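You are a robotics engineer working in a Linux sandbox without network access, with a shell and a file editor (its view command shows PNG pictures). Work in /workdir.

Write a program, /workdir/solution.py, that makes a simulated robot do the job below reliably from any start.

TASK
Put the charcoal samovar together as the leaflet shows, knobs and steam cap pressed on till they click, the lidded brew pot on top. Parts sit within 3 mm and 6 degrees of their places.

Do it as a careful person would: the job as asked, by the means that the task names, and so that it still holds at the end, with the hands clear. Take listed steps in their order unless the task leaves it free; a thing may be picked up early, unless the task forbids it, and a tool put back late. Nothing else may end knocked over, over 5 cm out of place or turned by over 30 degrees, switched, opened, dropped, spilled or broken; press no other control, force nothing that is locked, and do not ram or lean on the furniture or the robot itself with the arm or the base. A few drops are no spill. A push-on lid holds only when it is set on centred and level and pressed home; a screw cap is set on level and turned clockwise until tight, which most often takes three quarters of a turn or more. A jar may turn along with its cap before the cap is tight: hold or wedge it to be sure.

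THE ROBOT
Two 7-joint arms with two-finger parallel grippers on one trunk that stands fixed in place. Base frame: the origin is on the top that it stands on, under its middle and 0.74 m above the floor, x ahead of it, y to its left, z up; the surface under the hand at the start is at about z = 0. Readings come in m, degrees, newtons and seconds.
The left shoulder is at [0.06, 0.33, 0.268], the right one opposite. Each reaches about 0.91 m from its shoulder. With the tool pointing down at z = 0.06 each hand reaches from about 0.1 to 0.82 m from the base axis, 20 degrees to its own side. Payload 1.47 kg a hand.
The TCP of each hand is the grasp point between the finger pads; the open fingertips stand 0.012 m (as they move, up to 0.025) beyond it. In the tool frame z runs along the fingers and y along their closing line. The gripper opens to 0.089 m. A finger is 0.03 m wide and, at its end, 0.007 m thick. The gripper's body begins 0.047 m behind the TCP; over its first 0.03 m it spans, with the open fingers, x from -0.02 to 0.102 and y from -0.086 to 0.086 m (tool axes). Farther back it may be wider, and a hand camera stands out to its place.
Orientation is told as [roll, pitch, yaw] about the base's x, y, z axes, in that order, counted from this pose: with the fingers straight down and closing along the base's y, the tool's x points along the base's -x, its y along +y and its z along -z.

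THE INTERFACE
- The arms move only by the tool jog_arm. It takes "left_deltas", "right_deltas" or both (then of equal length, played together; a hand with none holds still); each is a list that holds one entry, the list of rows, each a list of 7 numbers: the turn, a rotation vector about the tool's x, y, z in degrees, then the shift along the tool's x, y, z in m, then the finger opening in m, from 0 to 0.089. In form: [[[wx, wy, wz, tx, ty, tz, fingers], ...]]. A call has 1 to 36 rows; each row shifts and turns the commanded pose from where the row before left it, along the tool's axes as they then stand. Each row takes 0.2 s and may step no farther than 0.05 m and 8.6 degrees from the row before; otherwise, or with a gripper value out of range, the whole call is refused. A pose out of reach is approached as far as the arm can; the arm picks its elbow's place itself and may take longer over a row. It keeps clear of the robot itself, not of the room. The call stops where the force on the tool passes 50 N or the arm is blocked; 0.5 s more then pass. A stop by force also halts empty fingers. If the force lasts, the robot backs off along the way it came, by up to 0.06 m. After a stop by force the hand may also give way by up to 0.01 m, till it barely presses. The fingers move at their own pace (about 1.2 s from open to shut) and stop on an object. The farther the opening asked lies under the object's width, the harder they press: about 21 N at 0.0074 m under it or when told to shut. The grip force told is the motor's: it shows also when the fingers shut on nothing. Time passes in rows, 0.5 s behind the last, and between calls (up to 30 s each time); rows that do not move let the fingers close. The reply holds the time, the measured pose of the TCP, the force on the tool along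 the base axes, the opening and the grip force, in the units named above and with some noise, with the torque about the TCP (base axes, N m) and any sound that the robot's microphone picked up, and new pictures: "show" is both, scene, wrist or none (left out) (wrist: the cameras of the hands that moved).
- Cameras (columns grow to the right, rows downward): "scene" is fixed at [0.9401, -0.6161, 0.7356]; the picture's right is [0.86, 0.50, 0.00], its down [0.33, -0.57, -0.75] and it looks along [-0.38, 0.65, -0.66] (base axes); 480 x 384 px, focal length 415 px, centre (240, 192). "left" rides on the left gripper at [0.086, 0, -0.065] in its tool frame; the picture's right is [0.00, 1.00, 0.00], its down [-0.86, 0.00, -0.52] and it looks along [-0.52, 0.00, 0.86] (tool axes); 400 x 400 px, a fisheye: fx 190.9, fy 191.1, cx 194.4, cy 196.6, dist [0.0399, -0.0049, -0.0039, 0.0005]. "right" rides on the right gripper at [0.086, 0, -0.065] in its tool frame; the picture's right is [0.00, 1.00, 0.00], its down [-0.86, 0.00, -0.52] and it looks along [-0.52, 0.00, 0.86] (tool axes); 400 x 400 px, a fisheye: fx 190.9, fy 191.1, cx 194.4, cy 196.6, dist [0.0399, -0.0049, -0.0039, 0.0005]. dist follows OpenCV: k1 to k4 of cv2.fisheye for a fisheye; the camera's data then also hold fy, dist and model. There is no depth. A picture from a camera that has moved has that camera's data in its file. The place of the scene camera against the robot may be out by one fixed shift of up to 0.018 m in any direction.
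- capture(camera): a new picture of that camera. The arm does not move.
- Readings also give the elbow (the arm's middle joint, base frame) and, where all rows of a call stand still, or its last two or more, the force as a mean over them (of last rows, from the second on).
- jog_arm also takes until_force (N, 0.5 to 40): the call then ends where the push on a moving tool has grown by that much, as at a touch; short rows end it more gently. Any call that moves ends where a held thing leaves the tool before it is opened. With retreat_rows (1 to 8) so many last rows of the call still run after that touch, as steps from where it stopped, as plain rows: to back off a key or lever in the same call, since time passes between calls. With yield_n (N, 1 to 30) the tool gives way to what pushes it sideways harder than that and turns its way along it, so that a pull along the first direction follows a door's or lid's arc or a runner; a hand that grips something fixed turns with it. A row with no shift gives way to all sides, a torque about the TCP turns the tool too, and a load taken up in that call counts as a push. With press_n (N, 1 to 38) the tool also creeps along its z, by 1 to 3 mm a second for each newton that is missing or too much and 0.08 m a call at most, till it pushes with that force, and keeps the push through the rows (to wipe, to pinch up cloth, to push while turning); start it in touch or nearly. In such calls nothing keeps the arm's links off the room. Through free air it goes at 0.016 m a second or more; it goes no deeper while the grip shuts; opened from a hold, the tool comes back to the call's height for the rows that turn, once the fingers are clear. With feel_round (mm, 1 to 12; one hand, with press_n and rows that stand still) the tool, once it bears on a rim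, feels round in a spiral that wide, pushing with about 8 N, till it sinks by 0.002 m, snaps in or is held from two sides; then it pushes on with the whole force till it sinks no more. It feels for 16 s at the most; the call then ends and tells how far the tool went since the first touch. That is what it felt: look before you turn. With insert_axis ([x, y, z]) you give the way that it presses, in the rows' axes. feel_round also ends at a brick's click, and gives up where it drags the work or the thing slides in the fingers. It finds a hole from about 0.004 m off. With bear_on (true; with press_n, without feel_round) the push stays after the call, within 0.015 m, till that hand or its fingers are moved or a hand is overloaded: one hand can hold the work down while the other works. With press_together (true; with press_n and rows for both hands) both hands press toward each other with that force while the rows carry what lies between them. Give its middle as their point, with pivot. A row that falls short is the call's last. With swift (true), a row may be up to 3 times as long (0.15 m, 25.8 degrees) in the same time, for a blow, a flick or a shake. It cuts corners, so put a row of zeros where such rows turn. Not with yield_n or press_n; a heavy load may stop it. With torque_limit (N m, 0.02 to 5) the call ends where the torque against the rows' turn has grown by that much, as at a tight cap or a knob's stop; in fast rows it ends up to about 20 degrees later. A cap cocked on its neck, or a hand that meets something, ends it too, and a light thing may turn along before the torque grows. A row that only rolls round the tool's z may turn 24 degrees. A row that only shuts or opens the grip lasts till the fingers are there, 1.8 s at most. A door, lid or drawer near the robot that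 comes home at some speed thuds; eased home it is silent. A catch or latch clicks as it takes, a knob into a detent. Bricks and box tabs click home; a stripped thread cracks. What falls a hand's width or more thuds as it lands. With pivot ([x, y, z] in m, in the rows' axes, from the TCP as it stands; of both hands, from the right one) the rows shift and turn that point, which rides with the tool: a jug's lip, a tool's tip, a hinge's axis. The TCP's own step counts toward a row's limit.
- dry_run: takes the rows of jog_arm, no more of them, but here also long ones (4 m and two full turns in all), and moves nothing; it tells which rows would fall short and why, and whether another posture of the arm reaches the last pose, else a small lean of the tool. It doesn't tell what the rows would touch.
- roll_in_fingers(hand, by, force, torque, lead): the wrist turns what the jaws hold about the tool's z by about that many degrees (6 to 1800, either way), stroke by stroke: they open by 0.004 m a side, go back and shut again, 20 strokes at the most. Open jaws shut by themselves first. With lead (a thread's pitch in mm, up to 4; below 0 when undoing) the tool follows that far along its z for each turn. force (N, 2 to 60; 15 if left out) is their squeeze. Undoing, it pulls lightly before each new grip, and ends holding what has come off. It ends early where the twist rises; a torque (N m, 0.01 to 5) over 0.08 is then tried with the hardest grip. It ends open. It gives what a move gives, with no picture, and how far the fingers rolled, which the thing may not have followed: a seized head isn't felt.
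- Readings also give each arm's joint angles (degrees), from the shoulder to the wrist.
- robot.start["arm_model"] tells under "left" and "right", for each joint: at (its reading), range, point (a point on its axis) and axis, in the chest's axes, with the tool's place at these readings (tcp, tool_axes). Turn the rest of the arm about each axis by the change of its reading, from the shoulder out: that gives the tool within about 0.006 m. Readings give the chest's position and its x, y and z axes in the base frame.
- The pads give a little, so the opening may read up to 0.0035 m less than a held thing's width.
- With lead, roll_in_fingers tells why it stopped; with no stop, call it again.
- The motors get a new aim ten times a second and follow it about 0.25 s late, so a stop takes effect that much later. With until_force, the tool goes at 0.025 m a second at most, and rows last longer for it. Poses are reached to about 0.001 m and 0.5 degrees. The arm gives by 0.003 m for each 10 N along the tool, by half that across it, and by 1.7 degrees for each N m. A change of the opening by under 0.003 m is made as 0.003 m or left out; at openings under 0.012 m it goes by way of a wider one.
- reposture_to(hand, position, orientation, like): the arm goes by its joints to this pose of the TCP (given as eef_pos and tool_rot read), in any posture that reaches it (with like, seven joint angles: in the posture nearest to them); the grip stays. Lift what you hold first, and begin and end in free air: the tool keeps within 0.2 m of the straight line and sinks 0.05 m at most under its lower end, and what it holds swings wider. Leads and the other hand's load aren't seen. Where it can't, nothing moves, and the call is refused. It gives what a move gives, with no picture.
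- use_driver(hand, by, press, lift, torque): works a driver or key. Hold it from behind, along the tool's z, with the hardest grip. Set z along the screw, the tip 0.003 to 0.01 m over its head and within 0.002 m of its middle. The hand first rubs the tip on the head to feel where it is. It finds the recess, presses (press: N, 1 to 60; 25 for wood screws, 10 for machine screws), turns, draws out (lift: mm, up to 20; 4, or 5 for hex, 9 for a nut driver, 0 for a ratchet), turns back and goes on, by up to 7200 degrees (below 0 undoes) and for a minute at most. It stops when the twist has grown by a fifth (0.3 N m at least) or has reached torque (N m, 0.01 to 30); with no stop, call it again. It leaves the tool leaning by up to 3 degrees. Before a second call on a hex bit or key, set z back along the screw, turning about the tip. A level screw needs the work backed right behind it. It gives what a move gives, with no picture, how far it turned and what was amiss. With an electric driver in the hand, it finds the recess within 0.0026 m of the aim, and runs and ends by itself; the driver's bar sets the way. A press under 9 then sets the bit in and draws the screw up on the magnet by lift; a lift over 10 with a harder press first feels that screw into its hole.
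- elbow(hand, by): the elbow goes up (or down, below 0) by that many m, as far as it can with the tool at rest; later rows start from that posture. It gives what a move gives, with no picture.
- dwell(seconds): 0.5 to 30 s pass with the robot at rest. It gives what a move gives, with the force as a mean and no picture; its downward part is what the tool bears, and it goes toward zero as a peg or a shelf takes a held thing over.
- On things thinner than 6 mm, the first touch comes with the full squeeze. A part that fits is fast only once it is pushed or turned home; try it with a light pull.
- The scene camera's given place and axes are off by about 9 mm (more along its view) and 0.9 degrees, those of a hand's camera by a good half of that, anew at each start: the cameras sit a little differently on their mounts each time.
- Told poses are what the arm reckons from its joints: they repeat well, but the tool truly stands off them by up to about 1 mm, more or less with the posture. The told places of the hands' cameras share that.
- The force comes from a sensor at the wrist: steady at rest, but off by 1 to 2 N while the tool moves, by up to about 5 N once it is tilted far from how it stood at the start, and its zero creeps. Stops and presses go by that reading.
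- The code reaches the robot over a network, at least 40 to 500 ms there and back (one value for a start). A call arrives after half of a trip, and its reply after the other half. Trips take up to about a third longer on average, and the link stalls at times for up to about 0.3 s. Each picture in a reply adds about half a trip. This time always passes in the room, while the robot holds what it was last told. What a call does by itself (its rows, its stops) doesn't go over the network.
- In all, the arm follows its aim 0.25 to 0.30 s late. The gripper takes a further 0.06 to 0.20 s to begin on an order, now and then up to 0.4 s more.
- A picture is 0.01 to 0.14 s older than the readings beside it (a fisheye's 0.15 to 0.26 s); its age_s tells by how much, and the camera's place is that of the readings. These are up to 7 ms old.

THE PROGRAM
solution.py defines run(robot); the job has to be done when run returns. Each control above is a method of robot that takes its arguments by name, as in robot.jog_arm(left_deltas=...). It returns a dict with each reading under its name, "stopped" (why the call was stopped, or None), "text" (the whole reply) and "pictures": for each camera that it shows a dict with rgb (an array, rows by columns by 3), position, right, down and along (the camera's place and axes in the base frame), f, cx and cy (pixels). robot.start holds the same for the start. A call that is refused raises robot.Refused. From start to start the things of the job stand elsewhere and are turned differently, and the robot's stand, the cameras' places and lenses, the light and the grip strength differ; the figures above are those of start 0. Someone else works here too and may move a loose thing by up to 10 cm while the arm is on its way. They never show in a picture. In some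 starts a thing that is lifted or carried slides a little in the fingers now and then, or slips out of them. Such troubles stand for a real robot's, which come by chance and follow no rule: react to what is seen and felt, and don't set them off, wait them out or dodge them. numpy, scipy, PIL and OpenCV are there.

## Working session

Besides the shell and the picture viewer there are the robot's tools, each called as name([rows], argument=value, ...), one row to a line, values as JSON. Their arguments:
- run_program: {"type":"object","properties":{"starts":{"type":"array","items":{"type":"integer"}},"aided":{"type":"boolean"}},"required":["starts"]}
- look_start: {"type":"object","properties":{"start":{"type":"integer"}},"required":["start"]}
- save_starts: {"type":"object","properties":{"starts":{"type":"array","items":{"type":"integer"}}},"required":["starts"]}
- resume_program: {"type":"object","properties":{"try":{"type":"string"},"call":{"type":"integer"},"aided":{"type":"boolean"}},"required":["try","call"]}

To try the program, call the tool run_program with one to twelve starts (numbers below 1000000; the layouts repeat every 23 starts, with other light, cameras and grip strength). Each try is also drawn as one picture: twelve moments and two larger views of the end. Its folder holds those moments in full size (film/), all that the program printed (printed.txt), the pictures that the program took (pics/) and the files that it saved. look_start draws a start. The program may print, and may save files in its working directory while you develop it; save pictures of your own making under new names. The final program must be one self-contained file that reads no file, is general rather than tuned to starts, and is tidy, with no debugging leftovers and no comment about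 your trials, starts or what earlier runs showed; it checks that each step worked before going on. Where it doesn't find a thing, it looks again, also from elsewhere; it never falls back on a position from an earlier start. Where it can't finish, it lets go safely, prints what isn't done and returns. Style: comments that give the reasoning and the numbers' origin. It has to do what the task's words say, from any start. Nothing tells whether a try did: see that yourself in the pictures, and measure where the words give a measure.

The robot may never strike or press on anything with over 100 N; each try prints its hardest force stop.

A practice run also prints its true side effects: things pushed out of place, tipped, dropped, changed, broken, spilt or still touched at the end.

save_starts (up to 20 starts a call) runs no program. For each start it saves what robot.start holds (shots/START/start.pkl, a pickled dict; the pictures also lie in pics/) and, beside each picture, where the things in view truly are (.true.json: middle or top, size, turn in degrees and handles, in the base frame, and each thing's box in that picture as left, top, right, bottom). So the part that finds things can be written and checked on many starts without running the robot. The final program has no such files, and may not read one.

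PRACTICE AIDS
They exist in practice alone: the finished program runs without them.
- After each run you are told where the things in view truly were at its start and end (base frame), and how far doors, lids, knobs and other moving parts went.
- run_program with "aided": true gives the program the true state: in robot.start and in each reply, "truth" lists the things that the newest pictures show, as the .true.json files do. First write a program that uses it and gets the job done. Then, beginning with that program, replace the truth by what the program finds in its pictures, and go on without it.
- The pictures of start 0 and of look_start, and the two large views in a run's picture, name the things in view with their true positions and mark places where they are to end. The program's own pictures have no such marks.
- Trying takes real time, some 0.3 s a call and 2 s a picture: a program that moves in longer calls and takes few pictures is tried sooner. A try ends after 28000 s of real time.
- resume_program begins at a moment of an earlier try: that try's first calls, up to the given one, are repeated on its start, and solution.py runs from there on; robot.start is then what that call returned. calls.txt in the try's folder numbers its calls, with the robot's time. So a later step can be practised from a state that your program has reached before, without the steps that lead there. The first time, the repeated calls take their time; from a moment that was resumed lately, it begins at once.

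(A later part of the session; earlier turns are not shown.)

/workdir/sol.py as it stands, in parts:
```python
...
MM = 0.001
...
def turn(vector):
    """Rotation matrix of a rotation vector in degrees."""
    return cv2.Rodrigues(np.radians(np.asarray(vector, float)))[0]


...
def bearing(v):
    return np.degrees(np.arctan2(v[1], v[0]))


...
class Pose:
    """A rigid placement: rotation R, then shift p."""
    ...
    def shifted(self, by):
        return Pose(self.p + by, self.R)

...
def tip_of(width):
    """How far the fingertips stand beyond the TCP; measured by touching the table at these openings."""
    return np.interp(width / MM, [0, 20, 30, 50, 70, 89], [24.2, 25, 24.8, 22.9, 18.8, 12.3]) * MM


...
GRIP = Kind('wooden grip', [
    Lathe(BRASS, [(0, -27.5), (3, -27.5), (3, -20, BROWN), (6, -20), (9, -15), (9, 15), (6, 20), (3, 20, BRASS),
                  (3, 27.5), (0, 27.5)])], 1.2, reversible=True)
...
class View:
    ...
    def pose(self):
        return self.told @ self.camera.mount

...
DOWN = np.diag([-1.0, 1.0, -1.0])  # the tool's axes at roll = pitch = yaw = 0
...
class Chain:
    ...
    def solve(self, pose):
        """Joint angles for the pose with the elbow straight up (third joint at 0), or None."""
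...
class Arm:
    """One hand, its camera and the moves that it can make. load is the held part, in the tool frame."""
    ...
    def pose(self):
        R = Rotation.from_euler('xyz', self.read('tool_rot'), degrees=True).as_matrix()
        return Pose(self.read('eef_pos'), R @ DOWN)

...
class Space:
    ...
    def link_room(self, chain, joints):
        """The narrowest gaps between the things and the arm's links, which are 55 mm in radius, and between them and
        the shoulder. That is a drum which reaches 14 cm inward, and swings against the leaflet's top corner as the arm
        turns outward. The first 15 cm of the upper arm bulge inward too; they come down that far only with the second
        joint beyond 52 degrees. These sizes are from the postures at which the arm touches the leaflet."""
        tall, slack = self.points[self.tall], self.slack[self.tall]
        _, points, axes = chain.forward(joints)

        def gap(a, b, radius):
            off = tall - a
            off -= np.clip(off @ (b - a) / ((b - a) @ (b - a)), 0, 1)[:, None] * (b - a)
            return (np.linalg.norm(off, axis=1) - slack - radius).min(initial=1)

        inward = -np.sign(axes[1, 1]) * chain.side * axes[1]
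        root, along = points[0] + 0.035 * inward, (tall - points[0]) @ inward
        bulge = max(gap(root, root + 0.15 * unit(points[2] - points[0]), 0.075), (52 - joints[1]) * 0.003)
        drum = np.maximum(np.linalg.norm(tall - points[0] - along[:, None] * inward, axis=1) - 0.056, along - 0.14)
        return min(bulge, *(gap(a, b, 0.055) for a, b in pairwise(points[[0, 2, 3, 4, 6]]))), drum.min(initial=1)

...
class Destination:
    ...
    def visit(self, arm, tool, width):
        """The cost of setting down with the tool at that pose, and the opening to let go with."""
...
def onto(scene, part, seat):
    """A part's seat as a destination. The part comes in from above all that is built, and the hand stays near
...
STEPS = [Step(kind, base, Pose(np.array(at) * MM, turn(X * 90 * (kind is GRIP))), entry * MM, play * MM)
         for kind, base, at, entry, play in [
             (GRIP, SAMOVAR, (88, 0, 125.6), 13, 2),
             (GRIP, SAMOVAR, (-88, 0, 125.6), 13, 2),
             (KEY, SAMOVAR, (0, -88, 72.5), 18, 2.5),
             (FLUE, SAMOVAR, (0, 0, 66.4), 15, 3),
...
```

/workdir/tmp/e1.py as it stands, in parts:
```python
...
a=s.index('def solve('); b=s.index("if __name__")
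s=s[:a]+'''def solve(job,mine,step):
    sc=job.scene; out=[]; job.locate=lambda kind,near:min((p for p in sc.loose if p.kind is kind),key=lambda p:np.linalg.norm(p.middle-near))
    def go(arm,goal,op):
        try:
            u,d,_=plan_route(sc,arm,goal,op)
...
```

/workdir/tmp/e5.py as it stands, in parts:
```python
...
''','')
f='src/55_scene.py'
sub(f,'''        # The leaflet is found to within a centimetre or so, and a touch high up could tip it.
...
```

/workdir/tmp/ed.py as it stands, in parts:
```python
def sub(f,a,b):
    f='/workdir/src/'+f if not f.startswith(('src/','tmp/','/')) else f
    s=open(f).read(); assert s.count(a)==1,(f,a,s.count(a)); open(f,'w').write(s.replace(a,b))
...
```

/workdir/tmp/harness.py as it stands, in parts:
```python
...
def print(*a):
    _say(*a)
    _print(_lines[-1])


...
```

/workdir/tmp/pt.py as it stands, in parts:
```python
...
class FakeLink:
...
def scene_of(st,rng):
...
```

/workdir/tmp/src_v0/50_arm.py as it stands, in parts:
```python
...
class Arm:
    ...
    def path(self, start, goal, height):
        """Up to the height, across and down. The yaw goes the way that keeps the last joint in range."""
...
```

```bash
cd /workdir && python3 - <<'EOF'
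import sys
sys.path.insert(0,'tmp')
from ed import *
sub('src/55_scene.py','''joint beyond 52 degrees. These sizes are from the postures at which the arm touches the leaflet."""''','''joint beyond 52 degrees. These sizes were measured on the arm, with the leaflet's edge as the gauge."""''')
EOF
./build.sh; cp sol.py solution.py; awk 'length>120' sol.py; python3 -m pyflakes sol.py 2>/dev/null; rm -rf tmp/src_036; cp -r src tmp/src_036; cp sol.py tmp/sol_036.py
timeout 560 ./py tmp/pt.py 10 11 12 14 15 16 > tmp/nfa.txt 2>&1 & timeout 560 ./py tmp/pt.py 17 18 19 20 21 22 > tmp/nfb.txt 2>&1; wait; cat tmp/nfa.txt tmp/nfb.txt | cut -c1-260
```

```text
10 OK [ 0.51 -0.08] grip:r0.9/0/15 grip:r0.5/0/15  key:r0.5/0/0 flue:r1.5/30/30  lid:l0.2/11/0  cap:r1.0/20/20 P10 knob:r0.1/0/0 P10 knob:r1.4/20/20 P10 rown:l0.1/19/0  pot:l0.0/0/0  lid:l0.0/0/0
11 OK [0.5  0.04] grip:r3.4/30/41 grip:l0.7/0/15  key:l0.5/0/0 flue:r0.2/0/0  lid:l0.1/0/0  cap:r0.4/0/0 P10 knob:l1.0/10/10 P10 knob:r0.7/0/0 P10 rown:l0.2/0/0  pot:l0.0/0/0  lid:l0.0/0/0
12 OK [0.49 0.08] grip:l0.7/0/15 grip:r0.7/0/15  key:r2.0/40/40 flue:r0.2/0/0  lid:l0.2/0/0  cap:l0.4/0/0 P10 R>knob:r3.1/42/25/t15 knob:r0.2/0/0 P10 knob:r0.2/0/0 P10 rown:l0.4/6/20  pot:l0.0/0/0  lid:l0.0/0/0
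14 OK [ 0.54 -0.02] grip:r0.6/10/18 grip:r0.7/0/15  key:r0.5/0/0 flue:r0.3/0/0  lid:l0.1/0/0  cap:r0.4/0/0 P10 knob:r0.1/0/0 P10 knob:r0.2/0/0 P10 rown:l0.0/0/0  pot:l0.0/0/0  lid:l0.7/28/10
15 OK [ 0.63 -0.01] grip:r2.3/10/10 grip:r4.4/10/10  key:r0.5/0/0 flue:r0.3/0/0  lid:r0.1/10/0  cap:r0.7/10/10 P10 knob:r0.4/10/10 P10 knob:r0.2/0/0 P10 rown:l0.5/2/20  pot:l0.0/0/0  lid:l0.3/19/10
16 OK [ 0.57 -0.08] grip:r0.7/0/15 grip:r0.6/0/15  key:r0.5/0/0 R>flue:r2.3/33/60/t0 flue:r0.2/0/0  lid:r0.1/0/0  cap:r0.4/10/10 P10 R>knob:r1.7/30/30/t120 R>knob:r6.1/44/18/t22 knob:r0.2/0/0 P10 [14s] R>knob:r1.8/23/45/t15 knob:r0.2/0/0 P10 rown:l0.0/0/0  pot
17 OK [0.49 0.02] grip:r0.9/0/15 grip:r0.6/10/18  key:r0.5/0/0 R>flue:r2.4/33/60/t0 flue:r0.2/0/0  lid:l0.1/0/0  cap:l0.4/0/0 P10 knob:r0.1/0/0 P10 R>knob:r2.1/44/25/t15 knob:r0.2/0/0 P10 rown:l0.0/0/0  pot:l0.0/0/0  lid:l0.0/0/0
18 OK [0.56 0.02] R>grip:r2.3/10/5/t90E grip:r0.4/0/15 grip:r0.7/0/15  key:r0.5/0/0 flue:r0.2/0/0  lid:l0.3/0/0  cap:r0.4/0/0 P10 knob:l0.1/0/0 P10 R>knob:r0.8/16/15/t85 R>knob:r1.8/45/25/t15 knob:r0.1/0/0 P10 rown:l0.2/0/0  pot:l0.0/0/0  lid:l0.0/0/0
19 OK [0.59 0.05] grip:r0.9/10/10 grip:r1.9/0/15  key:l0.5/0/0 R>flue:l1.2/38/40/t0 flue:r0.2/0/0  lid:l0.1/0/0  cap:l0.4/0/0 P10 R>knob:l3.9/32/29/t22 knob:l0.1/0/0 P10 [13s] knob:r0.1/0/0 P10 rown:l0.1/0/0  pot:l0.0/0/0  lid:l0.0/0/0
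20 OK [ 0.55 -0.01] grip:r0.7/0/15 grip:r1.8/10/18  key:r0.5/0/0 flue:r0.2/0/0  lid:l0.1/12/0  cap:r0.4/0/0 P10 R>knob:r4.2/42/25/t15 knob:r0.2/0/0 P10 [13s] knob:r0.2/0/0 P10 rown:l0.1/0/0  pot:l0.0/0/0  lid:l0.0/0/0
21 OK [ 0.49 -0.06] grip:r1.3/10/18 grip:r1.9/0/0  key:r0.5/0/0 R>flue:r2.3/33/60/t180 flue:r0.2/0/0  lid:r0.1/0/0 R> cap:r0.3/6/7/t97 R> cap:r3.3/47/24/t26  cap:r0.4/0/0 P10 [19s] knob:r0.2/0/0 P10 knob:r0.1/0/0 P10 rown:l0.2/10/10  pot:l0.0/0/0  lid:l0.0/0/0
22 OK [ 0.47 -0.05] grip:r2.0/0/15 grip:r0.4/0/15  key:r0.5/0/0 flue:r0.2/0/0  lid:l0.1/11/0  cap:r0.5/10/10 P10 knob:r0.2/0/0 P10 knob:r0.1/0/0 P10 rown:l0.1/0/0  pot:l0.0/0/0  lid:l0.0/0/0
```

run_program(starts=[103,104,105,106,107,108,109,110,111,112])

```text
start 103: the program ran to its end; ended at 1274 s after 626 calls; force stops 0; side effects: none; picture: runs/036_start103/film.png
truly, at the start (base frame, m): charcoal samovar middle [0.525, 0.039, 0.075], turned 90.0 degrees; copper flue middle [0.511, -0.339, 0.07], turned 36.0 degrees; ring lid middle [0.448, 0.221, 0.026], turned -171.0 degrees; tap key middle [0.44, -0.193, 0.037], turned -9.0 degrees; wooden grip middle [0.388, -0.113, 0.019], turned 36.0 degrees; wooden grip middle [0.504, -0.11, 0.019], turned 76.0 degrees; samovar crown middle [0.404, 0.342, 0.027], turned 1.0 degrees; little brew pot middle [0.601, 0.279, 0.036], turned -15.0 degrees; brew pot lid middle [0.581, 0.422, 0.023], turned 129.0 degrees; black lid knob middle [0.682, -0.205, 0.011], turned 169.0 degrees; black lid knob middle [0.62, -0.09, 0.011], turned -157.0 degrees; steam cap middle [0.605, -0.311, 0.019], turned 127.0 degrees; samovar leaflet middle [0.213, -0.051, 0.133], turned 98.0 degrees; polishing board middle [0.527, -0.222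, 0.015], turned 92.0 degrees
truly, at the end (base frame, m): charcoal samovar middle [0.524, 0.038, 0.075], turned 90.0 degrees; ring lid middle [0.496, 0.039, 0.159], turned 89.0 degrees; tap key middle [0.584, 0.038, 0.099], turned 89.0 degrees; wooden grip middle [0.497, -0.049, 0.126], turned -90.0 degrees; wooden grip middle [0.498, 0.127, 0.126], turned -91.0 degrees; samovar crown middle [0.496, 0.038, 0.192], turned 103.0 degrees; little brew pot middle [0.496, 0.037, 0.225], turned 88.0 degrees; brew pot lid middle [0.496, 0.038, 0.257], turned 131.0 degrees; black lid knob middle [0.495, -0.001, 0.167], turned 90.0 degrees; black lid knob middle [0.497, 0.079, 0.167], turned -131.0 degrees; steam cap middle [0.456, 0.04, 0.165], turned -144.0 degrees; gilt-rimmed glass middle [0.338, 0.635, 0.051], turned 90.0 degrees; glass holder middle [0.422, 0.608, 0.038], turned 90.0 degrees; glass board middle [0.38, 0.67, 0.005], turned 90.0 degrees; gilt-rimmed glass middle [0.338, 0.755, 0.051], turned 90.0 degrees; glass holder middle [0.422, 0.728, 0.038], turned 90.0 degrees
Trying again: the flue slipped out of the fingers.

start 104: the program ran to its end; ended at 1627 s after 703 calls; force stops 0; side effects: none; picture: runs/036_start104/film.png
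truly, at the start (base frame, m): charcoal samovar middle [0.509, 0.059, 0.075], turned 30.0 degrees; copper flue middle [0.621, -0.214, 0.07], turned -13.0 degrees; ring lid middle [0.446, 0.291, 0.026], turned -154.0 degrees; tap key middle [0.668, -0.263, 0.037], turned -53.0 degrees; wooden grip middle [0.411, -0.199, 0.019], turned -3.0 degrees; wooden grip middle [0.526, -0.333, 0.019], turned 105.0 degrees; samovar crown middle [0.696, 0.429, 0.024], turned -98.0 degrees; little brew pot middle [0.481, 0.419, 0.036], turned -5.0 degrees; brew pot lid middle [0.563, 0.348, 0.023], turned 163.0 degrees; black lid knob middle [0.484, -0.186, 0.021], turned -168.0 degrees; black lid knob middle [0.617, -0.086, 0.009], turned 170.0 degrees; steam cap middle [0.514, -0.124, 0.019], turned -15.0 degrees; samovar leaflet middle [0.186, -0.004, 0.133], turned 88.0 degrees; polishing board middle [0.54, -0.22, 0.015], turned 85.0 degrees; drying board middle [0.547, 0.363, 0.005], turned 95.0 degrees
truly, at the end (base frame, m): charcoal samovar middle [0.509, 0.059, 0.075], turned 30.0 degrees; ring lid middle [0.496, 0.084, 0.159], turned 29.0 degrees; tap key middle [0.538, 0.008, 0.099], turned -150.0 degrees; wooden grip middle [0.571, 0.128, 0.126], turned 30.0 degrees; wooden grip middle [0.42, 0.04, 0.126], turned 30.0 degrees; samovar crown middle [0.496, 0.084, 0.192], turned 104.0 degrees; little brew pot middle [0.495, 0.084, 0.225], turned 29.0 degrees; brew pot lid middle [0.496, 0.085, 0.257], turned -38.0 degrees; black lid knob middle [0.461, 0.064, 0.167], turned 63.0 degrees; black lid knob middle [0.531, 0.103, 0.167], turned 68.0 degrees; steam cap middle [0.477, 0.119, 0.165], turned 30.0 degrees; gilt-rimmed glass middle [0.338, 0.635, 0.051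], turned 90.0 degrees; glass holder middle [0.422, 0.608, 0.038], turned 90.0 degrees; glass board middle [0.38, 0.67, 0.005], turned 90.0 degrees; gilt-rimmed glass middle [0.338, 0.755, 0.051], turned 90.0 degrees; glass holder middle [0.422, 0.728, 0.038], turned 90.0 degrees
Trying again: the wooden grip slipped out of the fingers.
Trying again: the wooden grip slipped out of the fingers.

start 105: the program ran to its end; ended at 2329 s after 965 calls; force stops 0; side effects: none; picture: runs/036_start105/film.png
truly, at the start (base frame, m): charcoal samovar middle [0.648, -0.05, 0.075], turned -2.0 degrees; copper flue middle [0.398, -0.312, 0.07], turned 30.0 degrees; ring lid middle [0.505, 0.293, 0.026], turned -1.0 degrees; tap key middle [0.637, -0.324, 0.037], turned 69.0 degrees; wooden grip middle [0.696, -0.294, 0.009], turned -172.0 degrees; wooden grip middle [0.489, -0.217, 0.019], turned -165.0 degrees; samovar crown middle [0.389, 0.346, 0.024], turned 157.0 degrees; little brew pot middle [0.417, 0.183, 0.036], turned 170.0 degrees; brew pot lid middle [0.656, 0.328, 0.023], turned 50.0 degrees; black lid knob middle [0.554, -0.206, 0.021], turned -99.0 degrees; black lid knob middle [0.427, -0.231, 0.021], turned 86.0 degrees; steam cap middle [0.621, -0.24, 0.019], turned 32.0 degrees; samovar leaflet middle [0.2, -0.044, 0.133], turned 96.0 degrees; polishing board middle [0.539, -0.318, 0.015], turned 90.0 degrees; drying board middle [0.538, 0.241, 0.005], turned 87.0 degrees
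truly, at the end (base frame, m): charcoal samovar middle [0.648, -0.05, 0.075], turned -2.0 degrees; copper flue middle [0.398, -0.312, 0.07], turned 30.0 degrees; ring lid middle [0.505, 0.292, 0.026], turned -1.0 degrees; tap key middle [0.637, -0.324, 0.037], turned 69.0 degrees; wooden grip middle [0.583, 0.15, 0.019], turned -19.0 degrees; wooden grip middle [0.489, -0.217, 0.019], turned -165.0 degrees; samovar crown middle [0.389, 0.346, 0.024], turned 157.0 degrees; little brew pot middle [0.418, 0.183, 0.036], turned 170.0 degrees; brew pot lid middle [0.657, 0.328, 0.023], turned 50.0 degrees; black lid knob middle [0.554, -0.206, 0.021], turned -99.0 degrees; black lid knob middle [0.427, -0.231, 0.021], turned 86.0 degrees; steam cap middle [0.621, -0.24, 0.019], turned 32.0 degrees; gilt-rimmed glass middle [0.338, 0.535, 0.051], turned 90.0 degrees; glass holder middle [0.422, 0.508, 0.038], turned 90.0 degrees; gilt-rimmed glass middle [0.338, 0.655, 0.051], turned 90.0 degrees; glass board middle [0.38, 0.57, 0.005], turned 90.0 degrees
Giving up: too many tries. Not in place: wooden grip, wooden grip, tap key, flue, ring lid, steam cap, lid knob, lid knob, crown, brew pot, pot lid

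start 106: the program ran to its end; ended at 1801 s after 776 calls; force stops 0; side effects: none; picture: runs/036_start106/film.png
truly, at the start (base frame, m): charcoal samovar middle [0.521, -0.04, 0.075], turned -54.0 degrees; copper flue middle [0.432, -0.243, 0.07], turned -76.0 degrees; ring lid middle [0.438, 0.214, 0.026], turned -178.0 degrees; tap key middle [0.669, -0.287, 0.037], turned -49.0 degrees; wooden grip middle [0.434, -0.338, 0.019], turned 49.0 degrees; wooden grip middle [0.647, -0.444, 0.019], turned -75.0 degrees; samovar crown middle [0.512, 0.325, 0.027], turned -73.0 degrees; little brew pot middle [0.652, 0.215, 0.036], turned -100.0 degrees; brew pot lid middle [0.674, 0.366, 0.018], turned -130.0 degrees; black lid knob middle [0.516, -0.424, 0.021], turned 180.0 degrees; black lid knob middle [0.618, -0.312, 0.021], turned -68.0 degrees; steam cap middle [0.529, -0.328, 0.019], turned -136.0 degrees; samovar leaflet middle [0.213, -0.047, 0.133], turned 86.0 degrees; polishing board middle [0.55, -0.331, 0.015], turned 88.0 degrees; drying board middle [0.54, 0.235, 0.005], turned 90.0 degrees
truly, at the end (base frame, m): charcoal samovar middle [0.521, -0.04, 0.075], turned -54.0 degrees; ring lid middle [0.545, -0.023, 0.159], turned -54.0 degrees; tap key middle [0.473, -0.075, 0.099], turned -54.0 degrees; wooden grip middle [0.594, -0.095, 0.126], turned 126.0 degrees; wooden grip middle [0.492, 0.047, 0.126], turned -54.0 degrees; samovar crown middle [0.545, -0.023, 0.192], turned -71.0 degrees; little brew pot middle [0.545, -0.022, 0.225], turned -54.0 degrees; brew pot lid middle [0.546, -0.023, 0.257], turned 36.0 degrees; black lid knob middle [0.568, -0.055, 0.167], turned -156.0 degrees; steam cap middle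 [0.577, 0.001, 0.165], turned 93.0 degrees; gilt-rimmed glass middle [0.338, 0.535, 0.051], turned 90.0 degrees; glass holder middle [0.422, 0.508, 0.038], turned 90.0 degrees; gilt-rimmed glass middle [0.338, 0.655, 0.051], turned 90.0 degrees; glass board middle [0.38, 0.57, 0.005], turned 90.0 degrees; glass holder middle [0.422, 0.628, 0.038], turned 90.0 degrees
Trying again: the wooden grip slipped out of the fingers.
Trying again: the steam cap slipped out of the fingers.
The lid knob was pressed hard, but no click was heard.

start 107: the program ran to its end; ended at 1292 s after 581 calls; force stops 0; side effects: none; picture: runs/036_start107/film.png
truly, at the start (base frame, m): charcoal samovar middle [0.616, -0.033, 0.075], turned -19.0 degrees; copper flue middle [0.608, -0.376, 0.07], turned -8.0 degrees; ring lid middle [0.392, 0.12, 0.024], turned 30.0 degrees; tap key middle [0.568, -0.272, 0.037], turned -34.0 degrees; wooden grip middle [0.572, -0.211, 0.019], turned 71.0 degrees; wooden grip middle [0.382, -0.377, 0.009], turned 162.0 degrees; samovar crown middle [0.502, 0.366, 0.024], turned -39.0 degrees; little brew pot middle [0.647, 0.154, 0.036], turned -144.0 degrees; brew pot lid middle [0.382, 0.231, 0.018], turned -94.0 degrees; black lid knob middle [0.509, -0.414, 0.021], turned 117.0 degrees; black lid knob middle [0.685, -0.378, 0.021], turned 12.0 degrees; steam cap middle [0.419, -0.265, 0.019], turned 162.0 degrees; samovar leaflet middle [0.196, -0.037, 0.133], turned 91.0 degrees; drying board middle [0.54, 0.235, 0.005], turned 90.0 degrees; polishing board middle [0.546, -0.316, 0.015], turned 93.0 degrees
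truly, at the end (base frame, m): charcoal samovar middle [0.616, -0.033, 0.075], turned -19.0 degrees; ring lid middle [0.625, -0.005, 0.159], turned -19.0 degrees; tap key middle [0.597, -0.089, 0.099], turned 162.0 degrees; wooden grip middle [0.709, -0.033, 0.126], turned -19.0 degrees; wooden grip middle [0.542, 0.023, 0.126], turned 161.0 degrees; samovar crown middle [0.625, -0.006, 0.192], turned 118.0 degrees; little brew pot middle [0.625, -0.006, 0.225], turned -19.0 degrees; brew pot lid middle [0.625, -0.007, 0.257], turned 65.0 degrees; black lid knob middle [0.588, 0.008, 0.167], turned 151.0 degrees; black lid knob middle [0.663, -0.018, 0.167], turned 33.0 degrees; steam cap middle [0.638, 0.033, 0.165], turned 56.0 degrees; gilt-rimmed glass middle [0.338, 0.535, 0.051], turned 90.0 degrees; glass holder middle [0.422, 0.508, 0.038], turned 90.0 degrees; gilt-rimmed glass middle [0.338, 0.655, 0.051], turned 90.0 degrees; glass board middle [0.38, 0.57, 0.005], turned 90.0 degrees; glass holder middle [0.422, 0.628, 0.038], turned 90.0 degrees
Trying again: the wooden grip cannot be put down the way it is held.

start 108: the program ran to its end; ended at 1693 s after 690 calls; force stops 0; side effects: none; picture: runs/036_start108/film.png
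truly, at the start (base frame, m): charcoal samovar middle [0.544, -0.084, 0.075], turned -81.0 degrees; copper flue middle [0.351, -0.467, 0.015], turned 90.0 degrees; ring lid middle [0.456, 0.114, 0.026], turned -159.0 degrees; tap key middle [0.571, -0.409, 0.037], turned -31.0 degrees; wooden grip middle [0.627, -0.494, 0.019], turned -87.0 degrees; wooden grip middle [0.599, -0.27, 0.019], turned 159.0 degrees; samovar crown middle [0.577, 0.304, 0.027], turned 125.0 degrees; little brew pot middle [0.674, 0.112, 0.036], turned -173.0 degrees; brew pot lid middle [0.654, 0.242, 0.023], turned 9.0 degrees; black lid knob middle [0.397, -0.327, 0.009], turned 59.0 degrees; black lid knob middle [0.559, -0.224, 0.011], turned 89.0 degrees; steam cap middle [0.505, -0.339, 0.019], turned -18.0 degrees; samovar leaflet middle [0.213, -0.059, 0.133], turned 91.0 degrees; polishing board middle [0.562, -0.382, 0.015], turned 91.0 degrees; drying board middle [0.543, 0.187, 0.005], turned 89.0 degrees
truly, at the end (base frame, m): charcoal samovar middle [0.544, -0.084, 0.075], turned -81.0 degrees; ring lid middle [0.572, -0.08, 0.159], turned -81.0 degrees; tap key middle [0.485, -0.093, 0.099], turned 98.0 degrees; wooden grip middle [0.558, 0.008, 0.126], turned -81.0 degrees; wooden grip middle [0.586, -0.167, 0.126], turned -81.0 degrees; samovar crown middle [0.572, -0.08, 0.192], turned -67.0 degrees; little brew pot middle [0.572, -0.079, 0.225], turned -81.0 degrees; brew pot lid middle [0.572, -0.08, 0.257], turned -142.0 degrees; black lid knob middle [0.566, -0.04, 0.167], turned 173.0 degrees; black lid knob middle [0.578, -0.119, 0.167], turned -165.0 degrees; steam cap middle [0.611, -0.074, 0.165], turned 44.0 degrees; gilt-rimmed glass middle [0.338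, 0.485, 0.051], turned 90.0 degrees; gilt-rimmed glass middle [0.338, 0.605, 0.051], turned 90.0 degrees; glass holder middle [0.422, 0.458, 0.038], turned 90.0 degrees; glass holder middle [0.422, 0.578, 0.038], turned 90.0 degrees; glass board middle [0.38, 0.52, 0.005], turned 90.0 degrees

start 109: the program ran to its end; ended at 2495 s after 1115 calls; force stops 0; side effects: none; picture: runs/036_start109/film.png
truly, at the start (base frame, m): charcoal samovar middle [0.481, 0.043, 0.075], turned -168.0 degrees; copper flue middle [0.643, -0.027, 0.016], turned 175.0 degrees; ring lid middle [0.46, 0.222, 0.026], turned 4.0 degrees; tap key middle [0.623, -0.213, 0.037], turned 75.0 degrees; wooden grip middle [0.458, -0.227, 0.019], turned 40.0 degrees; wooden grip middle [0.56, -0.267, 0.019], turned 61.0 degrees; samovar crown middle [0.5, 0.438, 0.027], turned -162.0 degrees; little brew pot middle [0.681, 0.272, 0.036], turned -54.0 degrees; brew pot lid middle [0.59, 0.402, 0.023], turned -80.0 degrees; black lid knob middle [0.578, -0.334, 0.021], turned 141.0 degrees; black lid knob middle [0.444, -0.392, 0.01], turned 153.0 degrees; steam cap middle [0.415, -0.145, 0.019], turned 59.0 degrees; samovar leaflet middle [0.208, -0.026, 0.133], turned 102.0 degrees; polishing board middle [0.546, -0.217, 0.015], turned 85.0 degrees
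truly, at the end (base frame, m): charcoal samovar middle [0.481, 0.043, 0.075], turned -168.0 degrees; ring lid middle [0.487, 0.015, 0.159], turned -168.0 degrees; tap key middle [0.469, 0.101, 0.099], turned -169.0 degrees; wooden grip middle [0.401, -0.003, 0.126], turned 12.0 degrees; wooden grip middle [0.573, 0.033, 0.126], turned 12.0 degrees; samovar crown middle [0.488, 0.015, 0.192], turned -129.0 degrees; little brew pot middle [0.488, 0.016, 0.225], turned -168.0 degrees; brew pot lid middle [0.487, 0.016, 0.257], turned -108.0 degrees; black lid knob middle [0.448, 0.007, 0.167], turned 55.0 degrees; black lid knob middle [0.527, 0.024, 0.167], turned 44.0 degrees; steam cap middle [0.496, -0.024, 0.165], turned 99.0 degrees; gilt-rimmed glass middle [0.338, 0.635, 0.051], turned 90.0 degrees; glass holder middle [0.422, 0.608, 0.038], turned 90.0 degrees; glass board middle [0.38, 0.67, 0.005], turned 90.0 degrees; gilt-rimmed glass middle [0.338, 0.755, 0.051], turned 90.0 degrees; glass holder middle [0.422, 0.728, 0.038], turned 90.0 degrees
Trying again: the wooden grip slipped out of the fingers.
Trying again: the steam cap slipped out of the fingers.
Trying again: the steam cap slipped out of the fingers.
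Trying again: the steam cap slipped out of the fingers.

start 110: the program ran to its end; ended at 1587 s after 692 calls; force stops 0; side effects: none; picture: runs/036_start110/film.png
truly, at the start (base frame, m): charcoal samovar middle [0.539, 0.007, 0.075], turned -55.0 degrees; copper flue middle [0.535, -0.24, 0.07], turned 60.0 degrees; ring lid middle [0.395, 0.255, 0.026], turned 161.0 degrees; tap key middle [0.47, -0.262, 0.037], turned -115.0 degrees; wooden grip middle [0.661, -0.298, 0.019], turned 11.0 degrees; wooden grip middle [0.574, -0.374, 0.019], turned 166.0 degrees; samovar crown middle [0.392, 0.414, 0.027], turned 40.0 degrees; little brew pot middle [0.607, 0.384, 0.036], turned 127.0 degrees; brew pot lid middle [0.489, 0.393, 0.023], turned -15.0 degrees; black lid knob middle [0.725, -0.434, 0.009], turned 54.0 degrees; black lid knob middle [0.474, -0.151, 0.021], turned -154.0 degrees; steam cap middle [0.598, -0.261, 0.019], turned 0.0 degrees; samovar leaflet middle [0.238, -0.1, 0.133], turned 87.0 degrees; polishing board middle [0.54, -0.265, 0.015], turned 90.0 degrees
truly, at the end (base frame, m): charcoal samovar middle [0.539, 0.007, 0.075], turned -55.0 degrees; ring lid middle [0.563, 0.023, 0.159], turned -54.0 degrees; tap key middle [0.49, -0.028, 0.099], turned 126.0 degrees; wooden grip middle [0.612, -0.049, 0.126], turned 126.0 degrees; wooden grip middle [0.511, 0.095, 0.126], turned -55.0 degrees; samovar crown middle [0.562, 0.023, 0.192], turned -99.0 degrees; little brew pot middle [0.561, 0.024, 0.225], turned -54.0 degrees; brew pot lid middle [0.562, 0.023, 0.257], turned 1.0 degrees; black lid knob middle [0.587, -0.009, 0.167], turned 116.0 degrees; steam cap middle [0.596, 0.047, 0.165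], turned 19.0 degrees; gilt-rimmed glass middle [0.338, 0.585, 0.051], turned 90.0 degrees; glass holder middle [0.422, 0.558, 0.038], turned 90.0 degrees; gilt-rimmed glass middle [0.338, 0.705, 0.051], turned 90.0 degrees; glass board middle [0.38, 0.62, 0.005], turned 90.0 degrees; glass holder middle [0.422, 0.678, 0.038], turned 90.0 degrees; drying board middle [0.5, 0.315, 0.005], turned 97.0 degrees
Trying again: the lid knob slipped out of the fingers.

start 111: the program ran to its end; ended at 1347 s after 655 calls; force stops 0; side effects: none; picture: runs/036_start111/film.png
truly, at the start (base frame, m): charcoal samovar middle [0.619, 0.05, 0.075], turned 99.0 degrees; copper flue middle [0.343, -0.179, 0.028], turned -65.0 degrees; ring lid middle [0.437, 0.224, 0.026], turned 75.0 degrees; tap key middle [0.451, -0.197, 0.037], turned 82.0 degrees; wooden grip middle [0.547, -0.251, 0.019], turned 138.0 degrees; wooden grip middle [0.407, -0.264, 0.019], turned -6.0 degrees; samovar crown middle [0.412, 0.408, 0.027], turned 82.0 degrees; little brew pot middle [0.688, 0.231, 0.036], turned -39.0 degrees; brew pot lid middle [0.569, 0.439, 0.023], turned -172.0 degrees; black lid knob middle [0.554, -0.089, 0.009], turned 163.0 degrees; black lid knob middle [0.51, -0.114, 0.021], turned -166.0 degrees; steam cap middle [0.409, -0.118, 0.019], turned 78.0 degrees; samovar leaflet middle [0.212, -0.046, 0.133], turned 83.0 degrees; polishing board middle [0.543, -0.231, 0.015], turned 86.0 degrees; drying board middle [0.556, 0.34, 0.005], turned 90.0 degrees
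truly, at the end (base frame, m): charcoal samovar middle [0.62, 0.05, 0.075], turned 97.0 degrees; ring lid middle [0.591, 0.046, 0.159], turned 97.0 degrees; tap key middle [0.679, 0.057, 0.099], turned -82.0 degrees; wooden grip middle [0.581, 0.134, 0.126], turned -83.0 degrees; wooden grip middle [0.603, -0.041, 0.126], turned 97.0 degrees; samovar crown middle [0.592, 0.045, 0.192], turned 113.0 degrees; little brew pot middle [0.593, 0.044, 0.225], turned 98.0 degrees; brew pot lid middle [0.593, 0.044, 0.257], turned 29.0 degrees; black lid knob middle [0.597, 0.006, 0.167], turned -173.0 degrees; black lid knob middle [0.586, 0.086, 0.167], turned -162.0 degrees; steam cap middle [0.552, 0.041, 0.165], turned -172.0 degrees; gilt-rimmed glass middle [0.338, 0.635, 0.051], turned 90.0 degrees; glass holder middle [0.422, 0.608, 0.038], turned 90.0 degrees; glass board middle [0.38, 0.67, 0.005], turned 90.0 degrees; gilt-rimmed glass middle [0.338, 0.755, 0.051], turned 90.0 degrees; glass holder middle [0.422, 0.728, 0.038], turned 90.0 degrees

start 112: the program ran to its end; ended at 7182 s after 3327 calls; force stops 0; side effects: coal grip0 on the floor; picture: runs/036_start112/film.png
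truly, at the start (base frame, m): charcoal samovar middle [0.52, -0.015, 0.075], turned -84.0 degrees; copper flue middle [0.457, -0.267, 0.07], turned -97.0 degrees; ring lid middle [0.39, 0.259, 0.025], turned 60.0 degrees; tap key middle [0.51, -0.242, 0.037], turned -78.0 degrees; wooden grip middle [0.628, -0.38, 0.019], turned 142.0 degrees; wooden grip middle [0.673, -0.284, 0.019], turned -24.0 degrees; samovar crown middle [0.428, 0.384, 0.027], turned 108.0 degrees; little brew pot middle [0.552, 0.197, 0.036], turned -106.0 degrees; brew pot lid middle [0.646, 0.302, 0.023], turned -114.0 degrees; black lid knob middle [0.507, -0.353, 0.021], turned -42.0 degrees; black lid knob middle [0.371, -0.188, 0.009], turned -76.0 degrees; steam cap middle [0.585, -0.273, 0.019], turned -23.0 degrees; polishing board middle [0.534, -0.261, 0.015], turned 88.0 degrees; samovar leaflet middle [0.191, -0.005, 0.133], turned 90.0 degrees; drying board middle [0.55, 0.291, 0.005], turned 79.0 degrees
truly, at the end (base frame, m): charcoal samovar middle [0.52, -0.015, 0.075], turned -84.0 degrees; copper flue middle [0.457, -0.267, 0.07], turned -97.0 degrees; ring lid middle [0.532, 0.329, 0.026], turned 4.0 degrees; tap key middle [0.51, -0.242, 0.037], turned -78.0 degrees; wooden grip middle [0.557, -0.099, 0.126], turned -84.0 degrees; samovar crown middle [0.428, 0.384, 0.027], turned 108.0 degrees; little brew pot middle [0.552, 0.197, 0.036], turned -106.0 degrees; brew pot lid middle [0.646, 0.302, 0.023], turned -114.0 degrees; black lid knob middle [0.507, -0.353, 0.021], turned -42.0 degrees; black lid knob middle [0.371, -0.188, 0.009], turned -76.0 degrees; steam cap middle [0.585, -0.273, 0.019], turned -23.0 degrees; gilt-rimmed glass middle [0.338,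 0.585, 0.051], turned 90.0 degrees; glass holder middle [0.422, 0.558, 0.038], turned 90.0 degrees; gilt-rimmed glass middle [0.338, 0.705, 0.051], turned 90.0 degrees; glass board middle [0.38, 0.62, 0.005], turned 90.0 degrees; glass holder middle [0.422, 0.678, 0.038], turned 90.0 degrees
Trying again: the wooden grip slipped out of the fingers.
Trying again: the wooden grip is not where it seemed to be.
Trying again: the wooden grip is not found.
Trying again: the wooden grip is not where it seemed to be.
Trying again: the wooden grip is not where it seemed to be.
Trying again: the wooden grip is not where it seemed to be.
Trying again: the wooden grip is not found.
Trying again: the wooden grip is not found.
Trying again: the wooden grip is not found.
Trying again: the wooden grip is not where it seemed to be.
Trying again: the wooden grip is not where it seemed to be.
Trying again: the wooden grip is not where it seemed to be.
Trying again: the wooden grip is not found.
Trying again: the wooden grip is not where it seemed to be.
Trying again: the wooden grip is not found.
Trying again: the wooden grip is not where it seemed to be.
Trying again: the wooden grip is not found.
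Trying again: the wooden grip is not where it seemed to be.
Trying again: the wooden grip is not where it seemed to be.
Trying again: the wooden grip is not found.
Trying again: the wooden grip is not found.
Trying again: the wooden grip is not where it seemed to be.
Trying again: the wooden grip is not found.
Trying again: the wooden grip is not where it seemed to be.
Trying again: the wooden grip is not where it seemed to be.
Trying again: the wooden grip is not where it seemed to be.
Trying again: the wooden grip is not found.
Trying again: the wooden grip is not found.
Trying again: the wooden grip is not where it seemed to be.
Giving up: too many tries. Not in place: wooden grip, tap key, flue, ring lid, steam cap, lid knob, lid knob, crown, brew pot, pot lid
```

View /workdir/runs/036_start105/film.png

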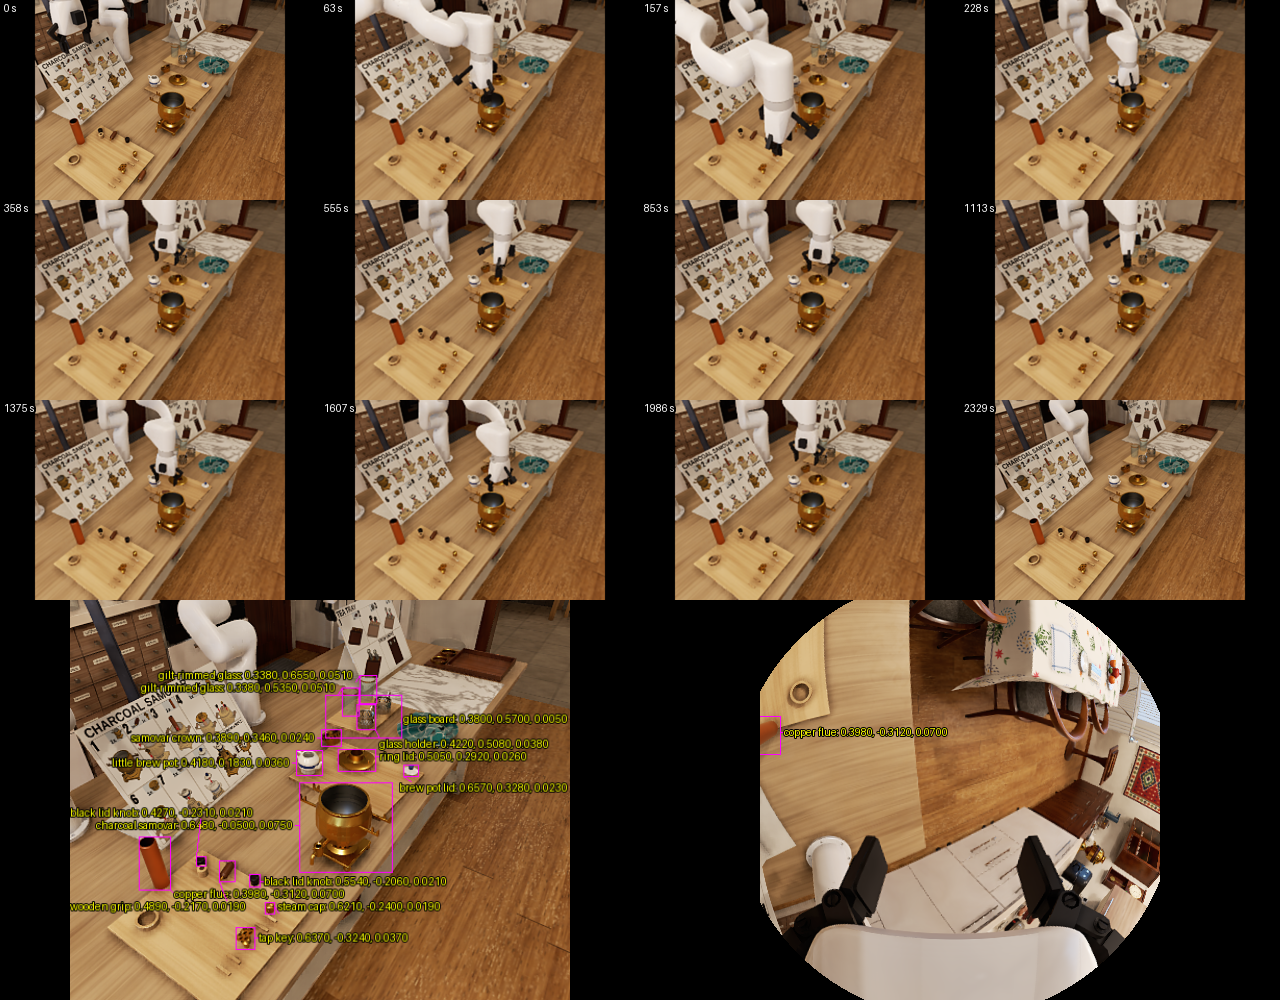

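View /workdir/runs/036_start106/film.png

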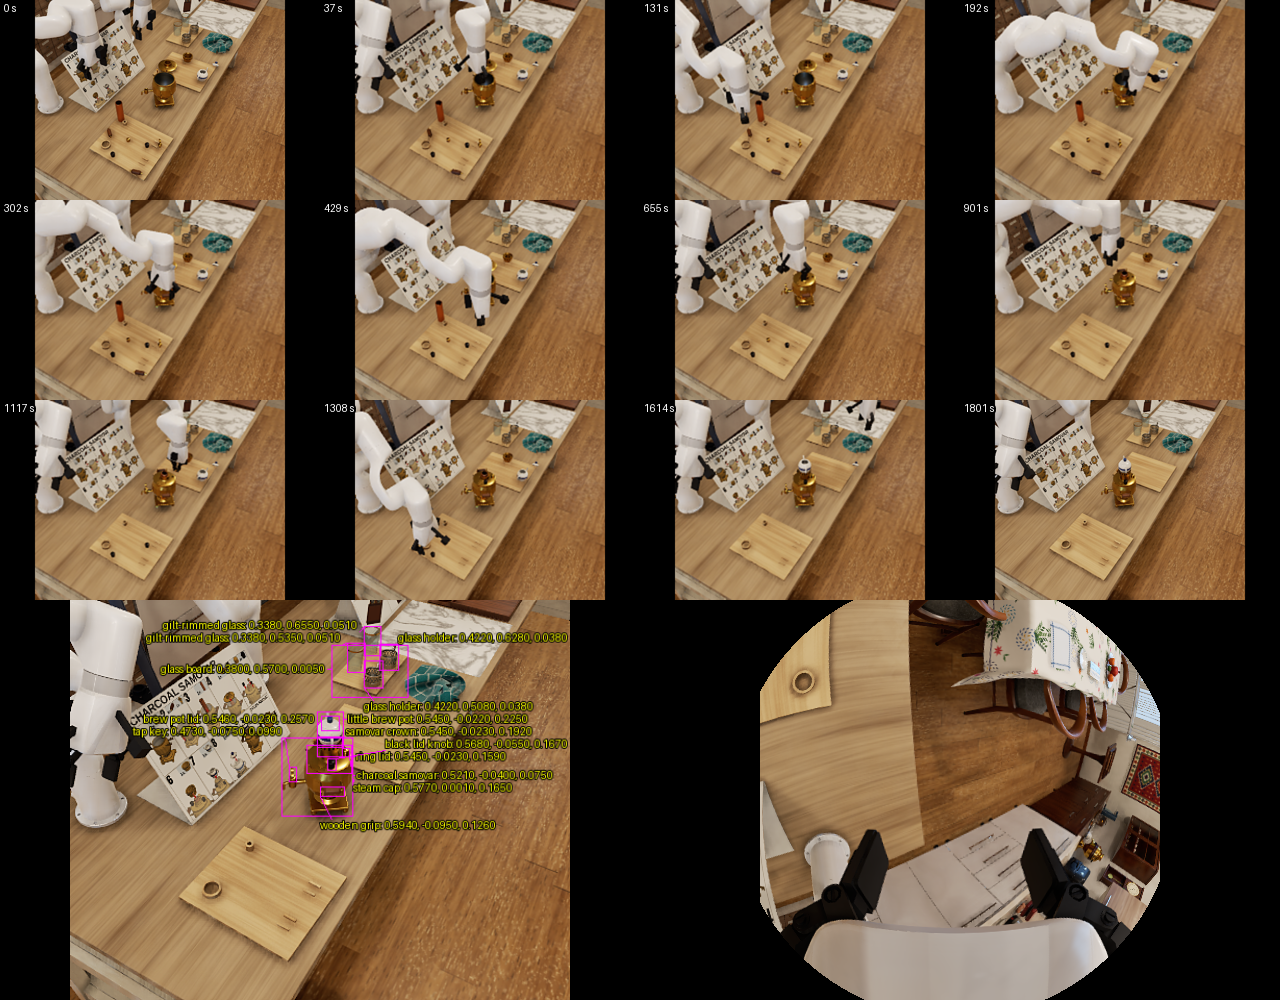

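save_starts(starts=[105,106,112])

```text
shots/105: start.pkl, pics/000_scene.true.json, pics/000_right.true.json, pics/000_left.true.json
shots/106: start.pkl, pics/000_scene.true.json, pics/000_right.true.json, pics/000_left.true.json
shots/112: start.pkl, pics/000_scene.true.json, pics/000_right.true.json, pics/000_left.true.json
```

```bash
cd /workdir
ls runs/036_start106/pics | wc -l; ls runs/036_start106/pics | tail -4; ls runs/036_start112/pics | wc -l; ls runs/036_start112/pics | head -60 | tr '\n' ' '; ls runs/036_start106/film
```

```text
338
833_left.json
833_left.png
836_left.json
836_left.png
2728
000_left.json 000_left.png 000_right.json 000_right.png 000_scene.json 000_scene.png 004_left.json 004_left.png 006_left.json 006_left.png 009_left.json 009_left.png 011_left.json 011_left.png 013_left.json 013_left.png 016_left.json 016_left.png 019_left.json 019_left.png 021_left.json 021_left.png 024_left.json 024_left.png 026_left.json 026_left.png 029_left.json 029_left.png 033_right.json 033_right.png 036_right.json 036_right.png 038_right.json 038_right.png 040_right.json 040_right.png 043_right.json 043_right.png 045_right.json 045_right.png 048_right.json 048_right.png 051_right.json 051_right.png 053_right.json 053_right.png 055_right.json 055_right.png 058_right.json 058_right.png 062_right.json 062_right.png 068_right.json 068_right.png 073_right.json 073_right.png 079_right.json 079_right.png 083_right.json 083_right.png 00_0s.png
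01_37s.png
02_131s.png
03_192s.png
04_302s.png
05_429s.png
06_655s.png
07_901s.png
08_1117s.png
09_1308s.png
10_1614s.png
11_1801s.png
```

```bash
cd /workdir && cat > tmp/t1.py <<'EOF'
from pt import *
for st in (13,36,105):
    try: link=FakeLink(st)
    except Exception as e: print(e); continue
    sc=scene_of(st,np.random.default_rng(0)); arms=[Arm(link,n) for n in('left','right')]
    seat=sc.samovar.pose@STEPS[0].place; part=next(p for p in sc.loose if p.kind is GRIP); dest=onto(sc,part,seat)
    print(st,sc.samovar.pose.p,bearing(sc.samovar.pose.R[:,0]),seat.p,[a.chain.shoulder for a in arms],'rise',dest.rise)
    for arm in arms:
        row=[]
        for ln in range(0,61,10):
            best=(np.inf,)
            for side in (0,5,-5,9.5,-9.5):
              for spin in (0,180):
                for roll in range(-60,61,15):
                    R=seat.R@turn(X*-90)@turn(Y*roll)@turn(X*ln*arm.chain.side*-1)@turn(Z*(90+spin))@DOWN
                    tool=Pose(seat.p-R@(side*MM,0,tip_of(.018)-.007),R)
                    c,o=dest.visit(arm,tool,.018); 
                    if c<best[0]: best=(round(c,1),roll,spin,side,arm.chain.solve(tool.shifted(Z*dest.rise)).round())
            row.append((ln,best))
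        print(arm.name,*row,sep='\n   ')
EOF
./py tmp/t1.py; timeout 300 ./py tmp/pt.py 105 | cut -c1-300
```

```text
13 [ 0.65 -0.02  0.  ] -2.0 [ 0.74 -0.02  0.13] [array([0.06, 0.33, 0.27]), array([ 0.06, -0.33,  0.27])] rise 0.053397305322383154
left
   (0, (inf,))
   (10, (inf,))
   (20, (inf,))
   (30, (inf,))
   (40, (np.float64(2.0), 0, 0, -9.5, array([ 17.,  62.,   0.,  37.,  40.,  74., -84.])))
   (50, (np.float64(1.8), 0, 0, -9.5, array([ 15.,  59.,   0.,  47.,  52.,  71., -94.])))
   (60, (np.float64(2.1), 0, 0, -9.5, array([  13.,   58.,    0.,   52.,   64.,   71., -103.])))
right
   (0, (inf,))
   (10, (inf,))
   (20, (inf,))
   (30, (inf,))
   (40, (inf,))
   (50, (inf,))
   (60, (inf,))
[Errno 2] No such file or directory: 'shots/36/start.pkl'
105 [ 0.65 -0.02  0.  ] -2.0 [ 0.74 -0.02  0.13] [array([0.06, 0.33, 0.27]), array([ 0.06, -0.33,  0.27])] rise 0.053397305322383154
left
   (0, (inf,))
   (10, (inf,))
   (20, (inf,))
   (30, (inf,))
   (40, (np.float64(2.0), 0, 0, -9.5, array([ 17.,  62.,   0.,  37.,  40.,  74., -84.])))
   (50, (np.float64(1.8), 0, 0, -9.5, array([ 15.,  59.,   0.,  47.,  52.,  71., -94.])))
   (60, (np.float64(2.1), 0, 0, -9.5, array([  13.,   58.,    0.,   52.,   64.,   71., -103.])))
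right
   (0, (inf,))
   (10, (inf,))
   (20, (inf,))
   (30, (inf,))
   (40, (inf,))
   (50, (inf,))
   (60, (inf,))
105 OK [ 0.65 -0.02] R>grip:r7.4/10/10/t90E R>grip:l3.9/0/0/t90 grip:l3.4/40/40 grip:r0.7/10/18  key:r0.5/0/0 flue:r0.4/10/10  lid:l0.2/10/10  cap:r0.8/10/10 P10 knob:r0.4/10/10 P10 knob:r0.2/0/0 P10 rown:l0.6/21/10  pot:r0.1/0/0  lid:l0.3/10/10
```

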